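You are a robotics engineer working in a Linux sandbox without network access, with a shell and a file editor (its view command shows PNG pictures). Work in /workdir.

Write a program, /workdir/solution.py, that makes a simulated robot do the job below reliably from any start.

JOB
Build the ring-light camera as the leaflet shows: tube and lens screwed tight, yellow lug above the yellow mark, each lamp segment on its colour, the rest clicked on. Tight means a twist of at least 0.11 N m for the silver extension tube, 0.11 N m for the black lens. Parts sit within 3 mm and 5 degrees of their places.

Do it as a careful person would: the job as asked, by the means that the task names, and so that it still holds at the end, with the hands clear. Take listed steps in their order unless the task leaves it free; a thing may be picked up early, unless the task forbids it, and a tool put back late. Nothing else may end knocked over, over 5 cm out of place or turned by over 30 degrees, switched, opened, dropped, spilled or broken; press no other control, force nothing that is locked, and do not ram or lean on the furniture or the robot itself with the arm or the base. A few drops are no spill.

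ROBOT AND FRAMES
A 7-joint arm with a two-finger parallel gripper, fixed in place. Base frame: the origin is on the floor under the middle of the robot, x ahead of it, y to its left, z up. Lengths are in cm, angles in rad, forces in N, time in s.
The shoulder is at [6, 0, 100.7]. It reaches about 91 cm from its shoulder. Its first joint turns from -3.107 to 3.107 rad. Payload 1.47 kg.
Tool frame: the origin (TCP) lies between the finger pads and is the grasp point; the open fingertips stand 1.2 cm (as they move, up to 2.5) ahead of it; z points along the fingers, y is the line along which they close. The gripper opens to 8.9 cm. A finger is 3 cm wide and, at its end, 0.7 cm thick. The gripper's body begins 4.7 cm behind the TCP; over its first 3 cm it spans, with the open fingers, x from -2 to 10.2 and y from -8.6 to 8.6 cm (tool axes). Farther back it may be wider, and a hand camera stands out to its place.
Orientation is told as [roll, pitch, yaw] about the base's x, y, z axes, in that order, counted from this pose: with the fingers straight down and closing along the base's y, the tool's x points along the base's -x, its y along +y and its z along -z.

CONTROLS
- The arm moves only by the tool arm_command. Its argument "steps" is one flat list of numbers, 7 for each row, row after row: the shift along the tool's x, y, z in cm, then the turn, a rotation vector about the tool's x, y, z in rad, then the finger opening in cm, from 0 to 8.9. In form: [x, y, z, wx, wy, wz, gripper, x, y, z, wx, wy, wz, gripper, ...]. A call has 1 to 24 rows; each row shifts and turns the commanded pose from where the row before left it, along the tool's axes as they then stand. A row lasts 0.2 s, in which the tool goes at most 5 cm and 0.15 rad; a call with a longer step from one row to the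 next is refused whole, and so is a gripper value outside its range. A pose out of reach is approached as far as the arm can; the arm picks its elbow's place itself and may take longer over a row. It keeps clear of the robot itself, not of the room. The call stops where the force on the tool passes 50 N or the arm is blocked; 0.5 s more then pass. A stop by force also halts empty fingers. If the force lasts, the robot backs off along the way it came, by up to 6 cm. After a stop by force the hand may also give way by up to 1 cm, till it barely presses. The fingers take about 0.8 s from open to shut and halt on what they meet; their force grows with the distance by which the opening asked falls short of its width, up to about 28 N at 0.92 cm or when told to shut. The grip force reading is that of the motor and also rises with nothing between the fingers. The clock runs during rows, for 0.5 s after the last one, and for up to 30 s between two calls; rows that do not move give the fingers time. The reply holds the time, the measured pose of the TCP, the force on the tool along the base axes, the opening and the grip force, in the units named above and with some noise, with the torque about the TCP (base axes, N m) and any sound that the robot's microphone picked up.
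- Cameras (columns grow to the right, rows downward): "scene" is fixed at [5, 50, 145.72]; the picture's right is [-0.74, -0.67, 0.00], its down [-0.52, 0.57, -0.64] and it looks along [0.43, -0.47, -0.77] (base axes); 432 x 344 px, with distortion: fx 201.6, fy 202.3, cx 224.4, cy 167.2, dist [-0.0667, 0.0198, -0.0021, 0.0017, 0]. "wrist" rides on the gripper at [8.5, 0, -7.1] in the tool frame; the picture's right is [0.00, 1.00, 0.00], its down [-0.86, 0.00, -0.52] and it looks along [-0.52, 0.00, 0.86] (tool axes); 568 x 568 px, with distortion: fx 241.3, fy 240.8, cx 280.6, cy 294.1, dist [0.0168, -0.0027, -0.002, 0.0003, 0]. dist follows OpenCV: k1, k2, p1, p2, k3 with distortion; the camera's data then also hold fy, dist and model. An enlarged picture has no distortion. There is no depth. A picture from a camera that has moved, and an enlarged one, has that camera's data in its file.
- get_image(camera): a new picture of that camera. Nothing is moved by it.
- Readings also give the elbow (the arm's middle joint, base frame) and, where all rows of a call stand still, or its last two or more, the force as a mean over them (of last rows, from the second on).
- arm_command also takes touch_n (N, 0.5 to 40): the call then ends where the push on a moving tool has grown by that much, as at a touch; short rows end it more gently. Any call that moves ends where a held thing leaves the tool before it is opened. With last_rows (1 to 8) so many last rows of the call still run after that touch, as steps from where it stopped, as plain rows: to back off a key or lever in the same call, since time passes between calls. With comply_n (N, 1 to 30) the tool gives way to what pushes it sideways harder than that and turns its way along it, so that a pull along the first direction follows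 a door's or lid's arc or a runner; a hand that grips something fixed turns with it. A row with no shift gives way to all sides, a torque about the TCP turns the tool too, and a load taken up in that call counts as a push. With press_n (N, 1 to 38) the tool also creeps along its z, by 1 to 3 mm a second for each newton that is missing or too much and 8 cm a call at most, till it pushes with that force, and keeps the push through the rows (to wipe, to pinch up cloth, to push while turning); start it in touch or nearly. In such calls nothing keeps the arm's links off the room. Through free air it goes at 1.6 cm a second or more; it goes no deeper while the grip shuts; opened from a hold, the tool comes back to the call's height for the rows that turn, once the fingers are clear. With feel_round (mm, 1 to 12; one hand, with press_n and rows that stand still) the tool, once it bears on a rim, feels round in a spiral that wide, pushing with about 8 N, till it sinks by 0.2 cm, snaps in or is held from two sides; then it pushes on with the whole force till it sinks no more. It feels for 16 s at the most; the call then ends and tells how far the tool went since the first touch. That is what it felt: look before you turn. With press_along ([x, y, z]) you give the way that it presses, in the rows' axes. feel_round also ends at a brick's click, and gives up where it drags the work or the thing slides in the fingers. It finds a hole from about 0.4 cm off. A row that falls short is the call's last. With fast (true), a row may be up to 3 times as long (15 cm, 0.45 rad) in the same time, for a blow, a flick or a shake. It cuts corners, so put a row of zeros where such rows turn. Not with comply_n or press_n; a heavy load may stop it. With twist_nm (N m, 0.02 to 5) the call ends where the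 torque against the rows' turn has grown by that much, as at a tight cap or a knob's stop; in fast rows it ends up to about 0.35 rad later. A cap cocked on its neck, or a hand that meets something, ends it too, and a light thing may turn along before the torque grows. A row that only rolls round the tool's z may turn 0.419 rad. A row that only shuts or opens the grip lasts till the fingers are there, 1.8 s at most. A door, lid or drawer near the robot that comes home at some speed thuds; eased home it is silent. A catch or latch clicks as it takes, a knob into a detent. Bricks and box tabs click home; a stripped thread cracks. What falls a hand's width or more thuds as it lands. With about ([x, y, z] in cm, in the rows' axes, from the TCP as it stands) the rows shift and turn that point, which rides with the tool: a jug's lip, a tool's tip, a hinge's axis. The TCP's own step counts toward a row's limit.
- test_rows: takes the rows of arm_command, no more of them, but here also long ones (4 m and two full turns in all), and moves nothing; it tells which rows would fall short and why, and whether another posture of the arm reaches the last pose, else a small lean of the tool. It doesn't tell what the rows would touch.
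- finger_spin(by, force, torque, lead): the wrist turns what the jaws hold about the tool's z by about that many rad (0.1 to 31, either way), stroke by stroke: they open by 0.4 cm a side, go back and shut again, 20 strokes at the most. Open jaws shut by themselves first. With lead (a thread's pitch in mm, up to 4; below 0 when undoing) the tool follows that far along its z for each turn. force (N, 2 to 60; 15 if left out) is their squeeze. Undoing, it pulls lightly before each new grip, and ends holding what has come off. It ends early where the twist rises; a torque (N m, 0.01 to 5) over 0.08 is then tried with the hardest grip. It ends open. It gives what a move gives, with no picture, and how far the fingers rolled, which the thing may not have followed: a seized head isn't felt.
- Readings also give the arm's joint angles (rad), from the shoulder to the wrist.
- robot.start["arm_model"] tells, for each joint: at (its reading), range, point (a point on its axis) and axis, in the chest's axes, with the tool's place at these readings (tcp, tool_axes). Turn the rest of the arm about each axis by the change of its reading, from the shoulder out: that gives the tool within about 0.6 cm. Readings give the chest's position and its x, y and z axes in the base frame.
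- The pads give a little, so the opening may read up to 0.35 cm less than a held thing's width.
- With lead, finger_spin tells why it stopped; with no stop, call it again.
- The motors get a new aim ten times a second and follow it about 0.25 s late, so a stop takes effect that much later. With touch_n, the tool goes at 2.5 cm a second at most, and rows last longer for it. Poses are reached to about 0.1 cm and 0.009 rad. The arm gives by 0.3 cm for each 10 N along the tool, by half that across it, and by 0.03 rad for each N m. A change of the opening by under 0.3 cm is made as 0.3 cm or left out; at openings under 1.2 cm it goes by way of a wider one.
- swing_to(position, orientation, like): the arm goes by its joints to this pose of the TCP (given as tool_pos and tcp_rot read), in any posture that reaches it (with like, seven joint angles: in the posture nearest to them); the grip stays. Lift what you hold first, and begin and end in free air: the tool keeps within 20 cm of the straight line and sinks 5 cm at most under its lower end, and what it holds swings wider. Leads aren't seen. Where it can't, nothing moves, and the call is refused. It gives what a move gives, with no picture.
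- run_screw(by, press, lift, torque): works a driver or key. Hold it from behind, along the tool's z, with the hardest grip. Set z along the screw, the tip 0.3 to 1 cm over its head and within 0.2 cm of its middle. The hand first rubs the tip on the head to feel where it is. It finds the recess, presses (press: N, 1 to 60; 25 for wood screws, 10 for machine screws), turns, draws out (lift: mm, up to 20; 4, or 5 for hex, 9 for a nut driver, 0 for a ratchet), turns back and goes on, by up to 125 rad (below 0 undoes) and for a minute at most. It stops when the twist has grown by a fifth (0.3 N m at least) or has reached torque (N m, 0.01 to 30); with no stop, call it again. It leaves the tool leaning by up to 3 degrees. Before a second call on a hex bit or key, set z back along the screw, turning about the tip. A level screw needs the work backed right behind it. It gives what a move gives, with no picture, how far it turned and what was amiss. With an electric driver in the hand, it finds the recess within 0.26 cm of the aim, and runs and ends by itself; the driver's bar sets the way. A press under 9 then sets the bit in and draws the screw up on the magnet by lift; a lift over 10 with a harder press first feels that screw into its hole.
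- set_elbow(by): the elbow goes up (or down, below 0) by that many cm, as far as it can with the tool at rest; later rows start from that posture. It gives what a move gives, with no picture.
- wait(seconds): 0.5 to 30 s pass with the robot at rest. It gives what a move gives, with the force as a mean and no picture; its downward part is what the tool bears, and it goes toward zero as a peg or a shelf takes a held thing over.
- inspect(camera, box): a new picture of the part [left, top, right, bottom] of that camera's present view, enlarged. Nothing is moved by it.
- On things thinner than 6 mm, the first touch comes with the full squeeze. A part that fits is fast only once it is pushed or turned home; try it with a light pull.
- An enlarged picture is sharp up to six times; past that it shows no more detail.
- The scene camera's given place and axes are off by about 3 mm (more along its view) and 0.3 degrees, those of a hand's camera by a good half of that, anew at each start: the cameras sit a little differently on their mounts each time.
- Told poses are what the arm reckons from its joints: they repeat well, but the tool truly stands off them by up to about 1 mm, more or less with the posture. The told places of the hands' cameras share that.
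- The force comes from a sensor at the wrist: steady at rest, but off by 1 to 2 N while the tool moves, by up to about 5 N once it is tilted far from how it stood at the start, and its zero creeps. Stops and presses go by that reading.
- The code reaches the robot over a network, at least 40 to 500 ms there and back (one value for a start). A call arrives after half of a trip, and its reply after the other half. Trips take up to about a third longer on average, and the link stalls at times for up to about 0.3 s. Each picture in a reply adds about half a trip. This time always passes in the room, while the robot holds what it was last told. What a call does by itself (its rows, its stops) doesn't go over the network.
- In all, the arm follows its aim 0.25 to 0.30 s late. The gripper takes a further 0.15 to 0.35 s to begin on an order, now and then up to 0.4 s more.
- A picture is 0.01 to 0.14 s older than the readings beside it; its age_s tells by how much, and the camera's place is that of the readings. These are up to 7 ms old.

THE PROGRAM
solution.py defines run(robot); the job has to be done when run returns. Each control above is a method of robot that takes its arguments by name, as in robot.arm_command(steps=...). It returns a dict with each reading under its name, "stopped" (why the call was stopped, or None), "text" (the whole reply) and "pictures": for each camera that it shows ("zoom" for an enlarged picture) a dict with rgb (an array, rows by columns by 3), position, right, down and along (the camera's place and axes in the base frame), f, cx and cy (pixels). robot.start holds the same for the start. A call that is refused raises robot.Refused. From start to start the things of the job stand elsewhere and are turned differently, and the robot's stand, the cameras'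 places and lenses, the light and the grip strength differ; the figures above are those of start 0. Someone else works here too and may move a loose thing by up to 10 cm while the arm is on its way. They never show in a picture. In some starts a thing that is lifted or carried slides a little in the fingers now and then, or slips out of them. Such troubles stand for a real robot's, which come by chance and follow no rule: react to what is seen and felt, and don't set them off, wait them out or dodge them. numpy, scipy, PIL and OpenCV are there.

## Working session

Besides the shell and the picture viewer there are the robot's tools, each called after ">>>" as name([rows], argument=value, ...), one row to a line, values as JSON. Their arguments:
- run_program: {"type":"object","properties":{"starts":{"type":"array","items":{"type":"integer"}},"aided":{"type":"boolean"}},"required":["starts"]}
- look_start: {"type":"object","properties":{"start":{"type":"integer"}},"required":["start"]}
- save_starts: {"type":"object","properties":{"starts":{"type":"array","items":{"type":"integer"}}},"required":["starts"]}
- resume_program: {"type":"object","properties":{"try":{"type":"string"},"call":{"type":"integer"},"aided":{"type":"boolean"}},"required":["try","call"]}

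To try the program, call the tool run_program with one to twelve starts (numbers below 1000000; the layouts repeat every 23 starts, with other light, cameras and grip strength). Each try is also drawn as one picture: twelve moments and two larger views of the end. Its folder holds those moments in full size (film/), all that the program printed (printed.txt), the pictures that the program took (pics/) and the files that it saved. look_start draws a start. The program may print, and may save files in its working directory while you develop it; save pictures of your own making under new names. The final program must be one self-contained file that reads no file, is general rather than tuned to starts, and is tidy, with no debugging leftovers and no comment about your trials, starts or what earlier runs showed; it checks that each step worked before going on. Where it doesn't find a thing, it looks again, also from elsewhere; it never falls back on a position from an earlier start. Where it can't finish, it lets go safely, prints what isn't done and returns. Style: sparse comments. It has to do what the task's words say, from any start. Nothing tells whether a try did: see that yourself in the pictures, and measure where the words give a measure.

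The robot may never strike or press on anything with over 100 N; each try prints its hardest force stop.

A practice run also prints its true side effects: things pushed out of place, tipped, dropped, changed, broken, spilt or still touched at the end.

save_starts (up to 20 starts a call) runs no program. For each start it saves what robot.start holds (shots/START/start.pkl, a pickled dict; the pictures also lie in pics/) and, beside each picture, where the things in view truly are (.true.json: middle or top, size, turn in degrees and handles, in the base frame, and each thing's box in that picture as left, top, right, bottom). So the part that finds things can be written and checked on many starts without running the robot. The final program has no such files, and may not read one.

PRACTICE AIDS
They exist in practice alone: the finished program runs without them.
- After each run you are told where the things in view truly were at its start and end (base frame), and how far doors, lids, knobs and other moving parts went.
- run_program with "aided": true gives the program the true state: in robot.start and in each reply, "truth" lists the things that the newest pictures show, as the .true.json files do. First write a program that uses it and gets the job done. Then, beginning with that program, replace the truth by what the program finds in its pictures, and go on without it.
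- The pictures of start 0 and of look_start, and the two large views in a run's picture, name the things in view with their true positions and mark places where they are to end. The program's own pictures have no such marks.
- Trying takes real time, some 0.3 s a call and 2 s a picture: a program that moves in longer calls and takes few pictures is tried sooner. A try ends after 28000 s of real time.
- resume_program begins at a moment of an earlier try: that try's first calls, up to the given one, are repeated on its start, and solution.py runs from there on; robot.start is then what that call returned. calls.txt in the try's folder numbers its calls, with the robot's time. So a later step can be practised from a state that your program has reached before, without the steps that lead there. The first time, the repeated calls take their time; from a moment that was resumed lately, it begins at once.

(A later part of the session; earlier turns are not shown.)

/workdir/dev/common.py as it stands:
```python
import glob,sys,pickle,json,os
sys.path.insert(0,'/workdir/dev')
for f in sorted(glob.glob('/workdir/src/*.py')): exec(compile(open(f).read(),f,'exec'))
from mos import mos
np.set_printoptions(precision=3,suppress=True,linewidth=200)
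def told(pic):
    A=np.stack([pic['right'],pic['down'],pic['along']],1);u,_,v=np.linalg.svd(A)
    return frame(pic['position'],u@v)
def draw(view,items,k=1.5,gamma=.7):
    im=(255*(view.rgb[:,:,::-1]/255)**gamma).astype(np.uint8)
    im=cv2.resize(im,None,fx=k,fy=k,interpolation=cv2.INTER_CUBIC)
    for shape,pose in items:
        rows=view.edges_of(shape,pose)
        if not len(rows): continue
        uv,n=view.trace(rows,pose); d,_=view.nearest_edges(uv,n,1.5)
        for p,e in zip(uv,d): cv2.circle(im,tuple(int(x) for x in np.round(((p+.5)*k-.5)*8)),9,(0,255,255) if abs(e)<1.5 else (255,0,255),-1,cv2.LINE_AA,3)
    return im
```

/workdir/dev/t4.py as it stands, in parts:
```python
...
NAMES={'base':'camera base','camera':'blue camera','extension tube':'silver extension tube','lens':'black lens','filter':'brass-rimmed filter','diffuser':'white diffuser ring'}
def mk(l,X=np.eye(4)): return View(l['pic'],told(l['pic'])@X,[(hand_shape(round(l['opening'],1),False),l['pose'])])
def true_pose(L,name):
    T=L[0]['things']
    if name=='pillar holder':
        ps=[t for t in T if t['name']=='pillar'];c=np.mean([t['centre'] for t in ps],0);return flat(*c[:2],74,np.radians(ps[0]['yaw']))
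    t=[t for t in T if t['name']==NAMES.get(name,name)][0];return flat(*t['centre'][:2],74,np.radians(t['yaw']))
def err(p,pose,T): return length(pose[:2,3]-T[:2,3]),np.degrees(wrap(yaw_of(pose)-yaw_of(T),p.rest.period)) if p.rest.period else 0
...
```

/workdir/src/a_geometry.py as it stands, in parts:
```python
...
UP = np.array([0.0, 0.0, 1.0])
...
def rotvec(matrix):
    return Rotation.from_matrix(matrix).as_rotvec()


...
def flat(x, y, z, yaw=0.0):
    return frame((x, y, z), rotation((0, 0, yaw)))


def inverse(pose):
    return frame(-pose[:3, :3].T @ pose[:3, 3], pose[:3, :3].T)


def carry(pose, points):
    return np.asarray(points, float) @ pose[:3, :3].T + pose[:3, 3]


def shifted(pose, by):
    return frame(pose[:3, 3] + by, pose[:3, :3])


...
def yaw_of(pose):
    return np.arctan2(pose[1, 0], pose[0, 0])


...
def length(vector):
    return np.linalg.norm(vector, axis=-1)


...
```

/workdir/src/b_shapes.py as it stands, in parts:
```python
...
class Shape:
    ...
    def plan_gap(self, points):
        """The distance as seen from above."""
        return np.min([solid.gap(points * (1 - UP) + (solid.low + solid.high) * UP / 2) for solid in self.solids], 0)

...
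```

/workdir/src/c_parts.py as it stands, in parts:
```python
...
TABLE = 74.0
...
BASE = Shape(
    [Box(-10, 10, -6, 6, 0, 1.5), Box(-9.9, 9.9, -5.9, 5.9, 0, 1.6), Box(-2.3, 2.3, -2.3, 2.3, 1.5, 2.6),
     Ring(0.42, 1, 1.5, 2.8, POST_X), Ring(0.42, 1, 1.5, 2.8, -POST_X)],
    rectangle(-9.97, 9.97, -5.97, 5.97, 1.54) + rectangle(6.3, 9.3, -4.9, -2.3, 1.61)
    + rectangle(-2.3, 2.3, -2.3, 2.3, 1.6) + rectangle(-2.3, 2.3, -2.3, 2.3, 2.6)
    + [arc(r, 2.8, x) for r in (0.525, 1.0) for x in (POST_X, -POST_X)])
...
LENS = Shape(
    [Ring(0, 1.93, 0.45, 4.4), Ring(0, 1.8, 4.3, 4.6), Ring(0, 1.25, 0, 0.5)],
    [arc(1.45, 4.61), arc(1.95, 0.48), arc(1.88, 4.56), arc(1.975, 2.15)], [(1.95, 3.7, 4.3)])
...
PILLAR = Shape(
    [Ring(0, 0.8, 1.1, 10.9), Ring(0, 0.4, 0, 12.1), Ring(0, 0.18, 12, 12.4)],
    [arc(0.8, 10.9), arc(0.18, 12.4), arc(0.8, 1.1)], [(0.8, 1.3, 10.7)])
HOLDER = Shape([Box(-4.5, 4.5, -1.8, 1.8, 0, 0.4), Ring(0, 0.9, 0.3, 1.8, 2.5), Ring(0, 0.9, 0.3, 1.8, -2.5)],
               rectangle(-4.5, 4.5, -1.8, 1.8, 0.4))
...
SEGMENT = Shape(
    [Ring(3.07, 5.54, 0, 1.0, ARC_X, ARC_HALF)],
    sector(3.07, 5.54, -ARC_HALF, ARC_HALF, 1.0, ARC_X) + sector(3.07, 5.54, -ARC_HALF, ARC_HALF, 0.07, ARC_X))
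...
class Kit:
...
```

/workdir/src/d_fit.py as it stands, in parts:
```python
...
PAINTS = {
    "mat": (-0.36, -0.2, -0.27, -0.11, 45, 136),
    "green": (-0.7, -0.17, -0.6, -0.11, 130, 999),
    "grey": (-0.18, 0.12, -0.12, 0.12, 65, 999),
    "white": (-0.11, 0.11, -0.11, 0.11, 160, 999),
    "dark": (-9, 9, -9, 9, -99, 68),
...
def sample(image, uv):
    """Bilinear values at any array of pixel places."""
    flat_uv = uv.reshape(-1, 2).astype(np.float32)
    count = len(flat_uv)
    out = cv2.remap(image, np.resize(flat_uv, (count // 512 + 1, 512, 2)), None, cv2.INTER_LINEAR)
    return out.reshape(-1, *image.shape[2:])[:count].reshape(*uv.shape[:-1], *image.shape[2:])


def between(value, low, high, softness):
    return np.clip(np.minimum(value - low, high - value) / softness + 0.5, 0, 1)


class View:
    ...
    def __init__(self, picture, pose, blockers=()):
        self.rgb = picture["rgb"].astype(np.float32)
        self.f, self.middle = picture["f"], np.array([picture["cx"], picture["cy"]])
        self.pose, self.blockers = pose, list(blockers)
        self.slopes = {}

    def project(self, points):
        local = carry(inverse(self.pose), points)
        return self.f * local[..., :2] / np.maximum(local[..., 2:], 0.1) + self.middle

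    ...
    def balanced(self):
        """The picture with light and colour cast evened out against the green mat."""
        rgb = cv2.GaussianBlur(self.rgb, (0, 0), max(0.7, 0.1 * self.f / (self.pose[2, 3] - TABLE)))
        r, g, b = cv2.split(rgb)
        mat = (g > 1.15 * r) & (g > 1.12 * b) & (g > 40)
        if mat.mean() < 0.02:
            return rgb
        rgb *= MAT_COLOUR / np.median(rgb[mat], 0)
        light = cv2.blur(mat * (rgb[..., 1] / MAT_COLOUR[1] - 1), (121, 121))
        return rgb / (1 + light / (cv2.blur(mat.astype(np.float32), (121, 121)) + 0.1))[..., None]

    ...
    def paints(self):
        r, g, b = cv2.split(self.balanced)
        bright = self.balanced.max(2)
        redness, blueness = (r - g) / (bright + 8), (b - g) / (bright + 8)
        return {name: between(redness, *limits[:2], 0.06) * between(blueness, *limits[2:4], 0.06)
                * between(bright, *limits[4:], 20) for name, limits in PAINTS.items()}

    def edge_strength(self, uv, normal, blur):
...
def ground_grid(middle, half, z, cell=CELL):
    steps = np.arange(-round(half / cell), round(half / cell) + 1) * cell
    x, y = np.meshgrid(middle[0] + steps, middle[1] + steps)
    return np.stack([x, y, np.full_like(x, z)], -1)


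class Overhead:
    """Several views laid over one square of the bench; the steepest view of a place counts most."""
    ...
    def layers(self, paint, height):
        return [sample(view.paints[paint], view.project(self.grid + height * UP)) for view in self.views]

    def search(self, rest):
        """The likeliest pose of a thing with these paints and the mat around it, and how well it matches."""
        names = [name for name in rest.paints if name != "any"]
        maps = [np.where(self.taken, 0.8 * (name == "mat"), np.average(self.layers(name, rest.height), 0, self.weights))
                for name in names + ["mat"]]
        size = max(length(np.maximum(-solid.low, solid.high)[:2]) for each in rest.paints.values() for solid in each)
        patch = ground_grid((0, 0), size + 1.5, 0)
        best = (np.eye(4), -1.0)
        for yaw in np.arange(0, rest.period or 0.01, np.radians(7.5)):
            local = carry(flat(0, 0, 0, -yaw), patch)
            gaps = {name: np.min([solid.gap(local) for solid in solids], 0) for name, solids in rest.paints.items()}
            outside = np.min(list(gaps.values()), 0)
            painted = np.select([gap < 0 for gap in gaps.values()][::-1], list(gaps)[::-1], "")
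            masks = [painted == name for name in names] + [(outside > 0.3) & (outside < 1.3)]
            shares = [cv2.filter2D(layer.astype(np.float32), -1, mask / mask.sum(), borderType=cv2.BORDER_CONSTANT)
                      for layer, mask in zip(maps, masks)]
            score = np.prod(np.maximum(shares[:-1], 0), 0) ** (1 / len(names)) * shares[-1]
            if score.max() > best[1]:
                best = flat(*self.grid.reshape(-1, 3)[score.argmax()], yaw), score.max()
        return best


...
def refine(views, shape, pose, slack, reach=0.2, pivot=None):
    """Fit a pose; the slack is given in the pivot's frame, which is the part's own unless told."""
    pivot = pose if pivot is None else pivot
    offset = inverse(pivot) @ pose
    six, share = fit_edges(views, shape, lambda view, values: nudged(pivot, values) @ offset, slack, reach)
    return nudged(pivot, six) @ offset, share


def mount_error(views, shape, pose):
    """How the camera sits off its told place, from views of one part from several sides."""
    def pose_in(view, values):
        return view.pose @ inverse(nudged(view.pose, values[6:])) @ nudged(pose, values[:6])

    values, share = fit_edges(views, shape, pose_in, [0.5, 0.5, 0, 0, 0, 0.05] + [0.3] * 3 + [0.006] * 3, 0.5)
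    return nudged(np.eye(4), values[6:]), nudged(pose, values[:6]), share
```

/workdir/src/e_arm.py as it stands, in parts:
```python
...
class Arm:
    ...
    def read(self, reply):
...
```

```bash
cd /workdir && cat > dev/t6.py <<'E'
from t4 import *
ims=[]
for f in sorted(glob.glob('runs/02[23]_*/log.pkl')):
    L=pickle.load(open(f,'rb'));T=true_pose(L,'green lamp segment')
    V=[mk(l) for l in L[:4]];v=min(V,key=lambda v:length(v.pose[:2,3]-T[:2,3]))
    c=mk([l for l in L if l['tag']=='green lamp segment'][0])
    out=[]
    for w in (v,c):
        g=ground_grid((0,0),5,1.0,.1);m=SEGMENT.plan_gap(g)<-.3
        px=sample(w.balanced,w.project(carry(T,g[m])));b=px.max(1)
        F=np.stack([(px[:,0]-px[:,1])/(b+8),(px[:,2]-px[:,1])/(b+8),b/100],1)
        out+=[np.percentile(F,[10,90],0).T.round(2).tolist()]
    print(f[14:16],*out)
    if f[14:16] in('25','43','26'):
        o=Overhead(V,(45,10),75)
        im=np.stack([np.average([sample(w.balanced[...,k],w.project(o.grid+.9*UP)) for w in V],0,o.weights) for k in (2,1,0)],-1)
        ims+=[im.clip(0,255).astype(np.uint8),cv2.cvtColor((255*np.average(o.layers('green',.9),0,o.weights)).astype(np.uint8),8)]
mos(ims[::2]+ims[1::2],'/tmp/m.png',3,440)
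E
python dev/t6.py
```

```text
23 [[-0.5, -0.24], [-0.35, -0.18], [1.31, 1.72]] [[-0.65, -0.12], [-0.44, -0.07], [1.2, 1.61]]
24 [[-0.55, -0.29], [-0.39, -0.19], [1.23, 1.68]] [[-0.65, -0.18], [-0.45, -0.09], [1.18, 1.53]]
25 [[-0.58, -0.28], [-0.41, -0.16], [1.24, 1.71]] [[-0.65, -0.14], [-0.45, -0.06], [1.18, 1.57]]
26 [[-0.46, -0.27], [-0.34, -0.18], [1.33, 1.71]] [[-0.66, -0.14], [-0.46, -0.07], [1.19, 1.63]]
29 [[-0.49, -0.23], [-0.35, -0.16], [1.28, 1.72]] [[-0.66, -0.13], [-0.45, -0.07], [1.18, 1.59]]
30 [[-0.48, -0.24], [-0.35, -0.16], [1.33, 1.76]] [[-0.65, -0.14], [-0.44, -0.06], [1.19, 1.6]]
34 [[-0.58, -0.26], [-0.41, -0.16], [1.31, 1.87]] [[-0.65, -0.12], [-0.44, -0.05], [1.18, 1.6]]
36 [[-0.54, -0.26], [-0.38, -0.19], [1.37, 1.89]] [[-0.67, -0.13], [-0.46, -0.07], [1.19, 1.63]]
38 [[-0.51, -0.24], [-0.36, -0.17], [1.28, 1.74]] [[-0.65, -0.15], [-0.44, -0.08], [1.19, 1.57]]
42 [[-0.43, -0.25], [-0.31, -0.19], [1.31, 1.6]] [[-0.65, -0.11], [-0.44, -0.06], [1.19, 1.6]]
43 [[-0.49, -0.24], [-0.35, -0.17], [1.28, 1.69]] [[-0.64, -0.14], [-0.44, -0.07], [1.18, 1.57]]
45 [[-0.49, -0.24], [-0.35, -0.15], [1.28, 1.71]] [[-0.66, -0.13], [-0.45, -0.07], [1.18, 1.6]]
```

View /tmp/m.png

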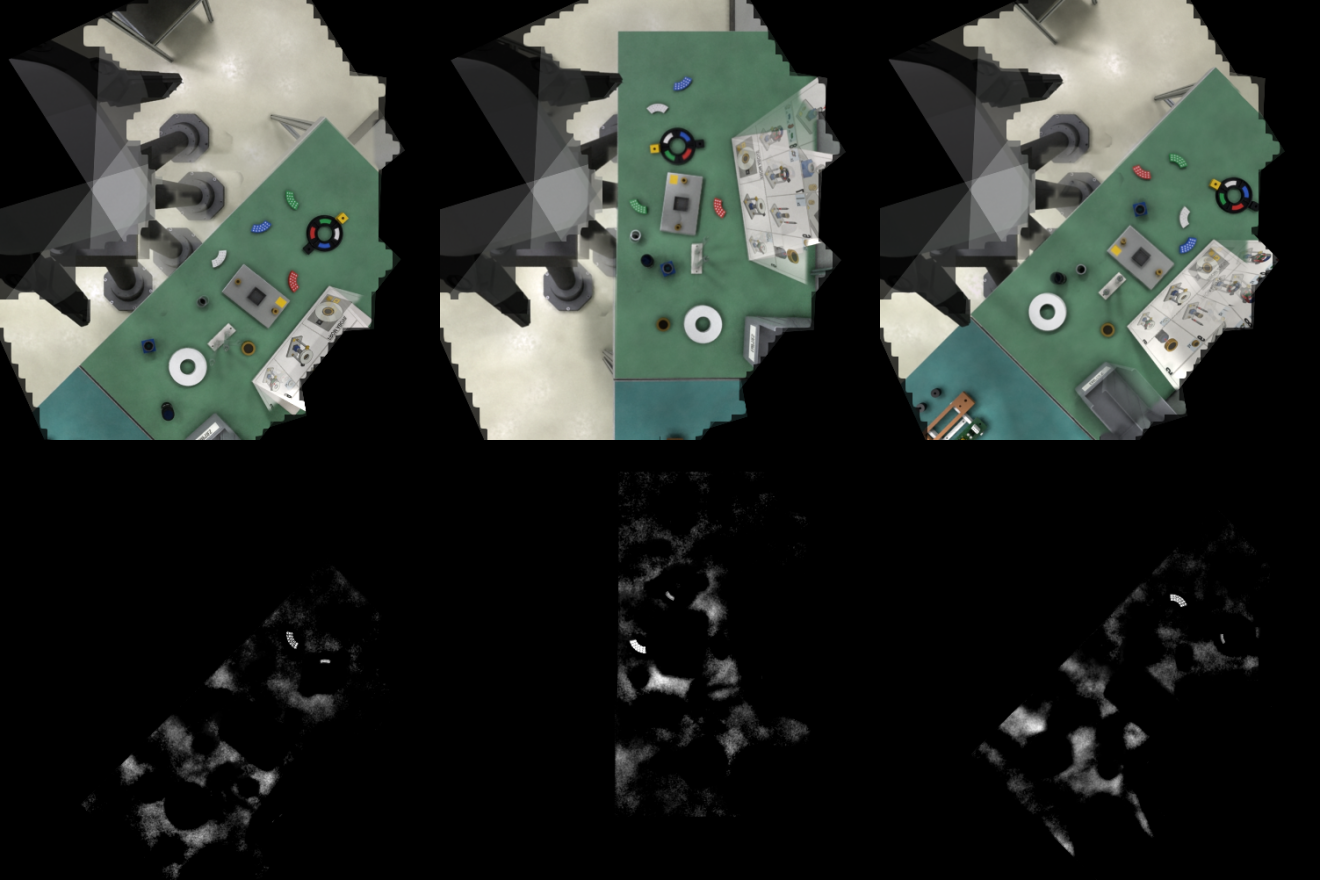

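```bash
cd /workdir && python - <<'E'
p='src/d_fit.py';s=open(p).read()
s=s.replace('''    "mat": (-0.36, -0.2, -0.27, -0.11, 45, 136),
    "green": (-0.7, -0.17, -0.6, -0.11, 130, 999),''','''    "mat": (-0.38, -0.18, -0.29, -0.09, 40, 150),
    "green": (-9, -0.36, -9, -0.2, 100, 999),''')
s=s.replace('''        return {name: between(redness, *limits[:2], 0.06) * between(blueness, *limits[2:4], 0.06)
                * between(bright, *limits[4:], 20) for name, limits in PAINTS.items()}
''','''        shares = {name: between(redness, *limits[:2], 0.06) * between(blueness, *limits[2:4], 0.06)
                  * between(bright, *limits[4:], 20) for name, limits in PAINTS.items()}
        speck = np.ones((int(0.55 * self.bench_scale) | 1,) * 2, np.uint8)
        return {name: cv2.morphologyEx(share, cv2.MORPH_CLOSE, speck) for name, share in shares.items()}
''')
s=s.replace("max(0.7, 0.1 * self.f / (self.pose[2, 3] - TABLE))","max(0.7, 0.08 * self.bench_scale)")
s=s.replace("        self.slopes = {}\n","        self.bench_scale = self.f / (pose[2, 3] - TABLE)\n        self.slopes = {}\n")
s=s.replace("** (1 / len(names)) * shares[-1]\n","** (1 / len(names)) * shares[-1] ** 2\n")
open(p,'w').write(s)
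E
cat > dev/t7.py <<'E'
from t4 import *
ims=[]
for f in sorted(glob.glob('runs/02[23]_*/log.pkl'))[int(sys.argv[1])::2]:
    L=pickle.load(open(f,'rb'));t=time.time()
    X,B,q=mount_error([mk(l) for l in L if l['tag']=='calib'],BASE,true_pose(L,'base')@flat(.2,-.2,0,.02))
    out=[f'X {X[:3,3].round(2)}{(1e3*rotvec(X[:3,:3])).round(0)} {q:.2f} {time.time()-t:.0f}s\n   ']
    for p in Kit().parts:
        if not p.rest.paints:continue
        v=mk([l for l in L if l['tag']==dict(NAMES,**{'pillar holder':'pillar'}).get(p.name,p.name)][0],X);T=true_pose(L,p.name)
        pose,s=Overhead([v],T[:2,3],15).search(p.rest)
        pose,q=refine([v],p.shape,pose,[.5,.5,0,0,0,.2*(p.rest.period>0)],.5)
        e,a=err(p,pose,T)
        q0=refine([v],p.shape,shifted(T,(3.3,2.3,0)),[.3,.3,0,0,0,.1*(p.rest.period>0)],.3)[1]
        out.append(f'{p.name[:3]} {s*100:.0f}/{q*100:.0f}({q0*100:.0f})'+(f'!{e:.2f}/{a:.0f}' if e>.15 or abs(a)>1.5 else ''))
    print(f[14:16],*out,flush=True)
E
export OMP_NUM_THREADS=1; (python dev/t4.py 0 2;python dev/t7.py 0) 2>&1 | tail -20 & (python dev/t4.py 1 2;python dev/t7.py 1) 2>&1 | tail -20; wait
```

```text
['base', 'ring housing', 'diffuser', 'filter', 'camera', 'white lamp segment', 'blue lamp segment', 'red lamp segment', 'green lamp segment', 'lens', 'pillar holder', 'extension tube']
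start23 .85 .83 .75 .80 .40!0.4/21 .84 .83 .72 .73 .92 .75 .95 14 | false .06 .05 .25 .01 .19 .31 .07 .03 .00 .22 .28 .12
start25 .90 .84 .87 .81 .85!0.1/12 .93 .82 .75 .91 .58 .70 .95 14 | false .05 .04 .26 .02 .13 .31 .01 .00 .00 .31 .28 .12
start29 .89 .90 .76 .94 .61 .87 .72 .72 .61 .60 .67 .91 15 | false .06 .05 .27 .02 .20 .29 .11 .02 .01 .34 .27 .17
start34 .79 .89 .84 .91 .49 .89 .82 .71 .84 .70 .59 .97 14 | false .05 .03 .25 .01 .16 .31 .10 .00 .00 .34 .28 .14
start38 .79 .87 .94 .92 .44!0.2/20 .90 .77 .83 .81 .79!0.7/0 .70 .91 15 | false .06 .06 .26 .01 .20 .30 .05 .01 .00 .23 .28 .18
start43 .75 .81 .86 .86 .80!0.4/13 .86 .75 .78 .77 .58 .78 .95 15 | false .04 .03 .24 .03 .26 .30 .05 .01 .00 .26 .28 .19
23 X [-0.02 -0.12 -0.27][-2.  2. -2.] 0.87 0s
    bas 85/94(12) rin 84/88(8) dif 95/90(6) fil 98/100(5) cam 90/98(3) whi 97/100(5) blu 100/99(5) red 100/100(9) gre 96/96(16) len 94/43(7) pil 82/83(22)!0.48/0 ext 100/98(6)
25 X [ 0.09 -0.03  0.05][-4.  3.  0.] 0.86 0s
    bas 71/98(48) rin 89/91(11) dif 92/92(8) fil 95/100(6) cam 90/98(4) whi 98/97(8) blu 97/97(10) red 96/98(7)!0.16/-0 gre 94/98(4) len 95/47(4) pil 82/80(21)!0.61/0 ext 95/100(4)
29 X [-0.04 -0.06 -0.07][-4. -1. -1.] 0.89 0s
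    bas 86/97(6) rin 92/93(6) dif 95/92(8) fil 96/100(3) cam 87/98(12) whi 95/100(5) blu 99/98(4) red 94/100(5)!0.16/-0 gre 95/100(7) len 98/43(4) pil 81/81(20)!0.60/-0 ext 94/97(4)
34 X [-0.21 -0.01  0.08][2. 4. 2.] 0.86 0s
    bas 77/97(3) rin 95/93(10) dif 91/91(7) fil 99/100(3) cam 90/98(7) whi 95/97(8) blu 100/97(7) red 99/98(7) gre 99/98(9) len 98/43(4) pil 81/81(17)!0.52/0 ext 99/98(4)
38 X [ 0.17 -0.02 -0.23][-4. -1.  2.] 0.83 0s
    bas 74/96(46) rin 87/89(9)!0.16/-0 dif 93/91(6) fil 97/100(7) cam 91/98(3) whi 97/98(8) blu 99/98(10) red 100/99(15) gre 95/98(15) len 94/46(4) pil 84/81(26)!0.43/-0 ext 94/99(5)
43 X [ 0.14  0.02 -0.04][-2.  1. -0.] 0.86 0s
    bas 68/99(38) rin 93/92(9) dif 90/91(9) fil 98/100(6) cam 89/98(2) whi 98/98(9) blu 96/95(14) red 100/98(10) gre 98/99(10) len 94/47(6) pil 81/81(19)!0.54/-0 ext 99/99(4)
start24 .50 .89 .85 .80 .69 .63 .78 .76 .87 .93 .76 .95 14 | false .05 .04 .26 .02 .19 .28 .09 .03 .00 .26 .27 .13
start26 .89 .89 .85 .88 .79 .90 .83 .79 .68 .94 .67 .96 15 | false .05 .06 .29 .01 .08 .30 .06 .02 .00 .16 .29 .25
start30 .85 .86 .83 .89 .59 .89 .75 .74 .61 .81 .53 .96 15 | false .04 .03 .26 .01 .13 .30 .09 .01 .00 .31 .31 .14
start36 .83 .83 .90 .92 .66 .88 .83 .81 .86 .70 .65 .97 14 | false .04 .06 .26 .01 .14 .30 .08 .00 .01 .32 .28 .14
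start42 .84 .84 .56 .84 .61 .83 .72 .71 .52 .60 .51 .93 16 | false .04 .05 .25 .02 .12 .31 .13 .00 .00 .32 .29 .18
start45 .89 .87 .78 .85 .42!0.2/-21 .86 .80 .77 .53 .78 .62 .97 15 | false .04 .03 .26 .04 .24 .29 .07 .00 .01 .33 .29 .15
24 X [ 0.17 -0.07  0.01][-3.  3.  1.] 0.87 0s
    bas 59/96(38) rin 84/89(11) dif 92/91(9) fil 100/100(5) cam 100/98(3) whi 72/98(5) blu 99/98(6) red 100/99(10) gre 95/96(13) len 95/45(3) pil 83/80(19)!0.55/0 ext 96/100(5)
26 X [ 0.05  0.05 -0.02][-5. -0.  2.] 0.88 0s
    bas 95/95(11)!0.16/0 rin 79/90(10)!0.21/-0 dif 91/96(7)!0.18/0 fil 93/100(7)!0.16/0 cam 89/98(6) whi 92/99(5)!0.15/-0 blu 97/98(4)!0.19/0 red 97/98(7) gre 99/98(10) len 93/48(11) pil 83/81(36)!0.50/-0 ext 95/99(7)
30 X [-0.2  -0.08  0.18][1. 2. 1.] 0.86 0s
    bas 94/95(14) rin 91/93(6) dif 95/91(6) fil 93/99(3) cam 100/98(2) whi 99/97(4) blu 98/96(9) red 93/99(10) gre 96/98(5) len 94/46(4) pil 80/79(17)!0.65/0 ext 93/97(4)
36 X [ 0.03 -0.23 -0.12][-3. -3. -4.] 0.85 0s
    bas 70/97(39) rin 87/93(8) dif 94/91(8)!0.16/0 fil 97/100(5) cam 91/98(12) whi 97/99(2) blu 99/99(2) red 100/100(5) gre 98/96(7) len 97/44(5) pil 82/82(22)!0.45/0 ext 95/100(2)
42 X [-0.01  0.04  0.13][-5.  1.  2.] 0.91 0s
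    bas 95/93(8) rin 88/90(8) dif 92/99(6)!0.17/0 fil 96/97(7) cam 87/98(16) whi 97/99(6)!0.17/-0 blu 98/98(5) red 95/100(5) gre 95/98(8)!0.15/0 len 95/44(3) pil 86/81(38)!0.40/0 ext 95/100(2)
45 X [0.03 0.08 0.1 ][-0.  1.  1.] 0.86 0s
    bas 94/95(13) rin 90/92(9) dif 88/92(7) fil 97/100(4) cam 91/98(10) whi 96/100(6) blu 100/94(1) red 100/98(7) gre 96/93(7) len 98/51(2) pil 82/80(19)!0.52/0 ext 99/99(2)
```

```bash
cd /workdir && cat > dev/t8.py <<'E'
from t4 import *
ims=[]
for f in sorted(glob.glob('runs/02[23]_*/log.pkl')):
    L=pickle.load(open(f,'rb'));t=time.time()
    X,B,q=mount_error([mk(l) for l in L if l['tag']=='calib'],BASE,true_pose(L,'base'))
    v=mk([l for l in L if l['tag']=='pillar'][0],X);T=true_pose(L,'pillar holder')
    pose,q=refine([v],HOLDER,T,[.5,.5,0,0,0,.2],.6)
    ps=[refine([v],PILLAR,T@flat(x,0,.7),[.5,.5,0,.01,.01,0],.4) for x in(-2.5,2.5)]
    print(f[14:16],np.degrees(yaw_of(T)).round(),(inverse(T)@pose)[:2,3].round(2),[((inverse(pose)@p)[:2,3].round(2),round(q,2)) for p,q in ps])
    if len(ims)<6:
        ims.append(draw(v,[(HOLDER,pose)]+[(PILLAR,p) for p,q in ps],1))
        v=mk([l for l in L if l['tag']=='blue camera'][0],X);ims.append(draw(v,[],2)[284:852,284:852])
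        v=mk([l for l in L if l['tag']=='black lens'][0],X);ims.append(draw(v,[(LENS,refine([v],LENS,true_pose(L,'lens'),[.5,.5,0,0,0,0],.4)[0])],2)[284:852,284:852])
mos(ims,'/tmp/m.png',3,440)
E
python dev/t8.py
```

```text
23 -45.0 [0.48 0.02] [(array([-3.05,  0.01]), 0.9), (array([1.97, 0.02]), 0.99)]
24 -45.0 [0.55 0.05] [(array([-3.04,  0.  ]), 0.93), (array([1.98, 0.01]), 0.97)]
25 -45.0 [0.2  0.02] [(array([-2.63,  0.01]), 0.88), (array([2.39, 0.03]), 0.93)]
26 -90.0 [ 0.48 -0.13] [(array([-3.03,  0.01]), 0.88), (array([1.96, 0.11]), 0.93)]
29 -45.0 [ 0.15 -0.03] [(array([-2.6 ,  0.01]), 0.92), (array([2.44, 0.02]), 0.97)]
30 -45.0 [0.12 0.02] [(array([-2.51,  0.  ]), 0.92), (array([2.51, 0.02]), 0.94)]
34 -45.0 [0.15 0.05] [(array([-2.66,  0.  ]), 0.94), (array([2.36, 0.01]), 0.96)]
36 -45.0 [ 0.44 -0.03] [(array([-3.03,  0.01]), 0.9), (array([2.01, 0.04]), 0.99)]
38 -45.0 [ 0.43 -0.03] [(array([-3.03,  0.01]), 0.89), (array([1.97, 0.03]), 0.99)]
42 -90.0 [ 0.4  -0.02] [(array([-3.05,  0.02]), 0.88), (array([1.99, 0.02]), 0.96)]
43 -45.0 [0.54 0.05] [(array([-3.03,  0.  ]), 0.93), (array([2., 0.]), 0.99)]
45 -45.0 [0.52 0.  ] [(array([-3.05,  0.01]), 0.86), (array([1.97, 0.01]), 0.94)]
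```

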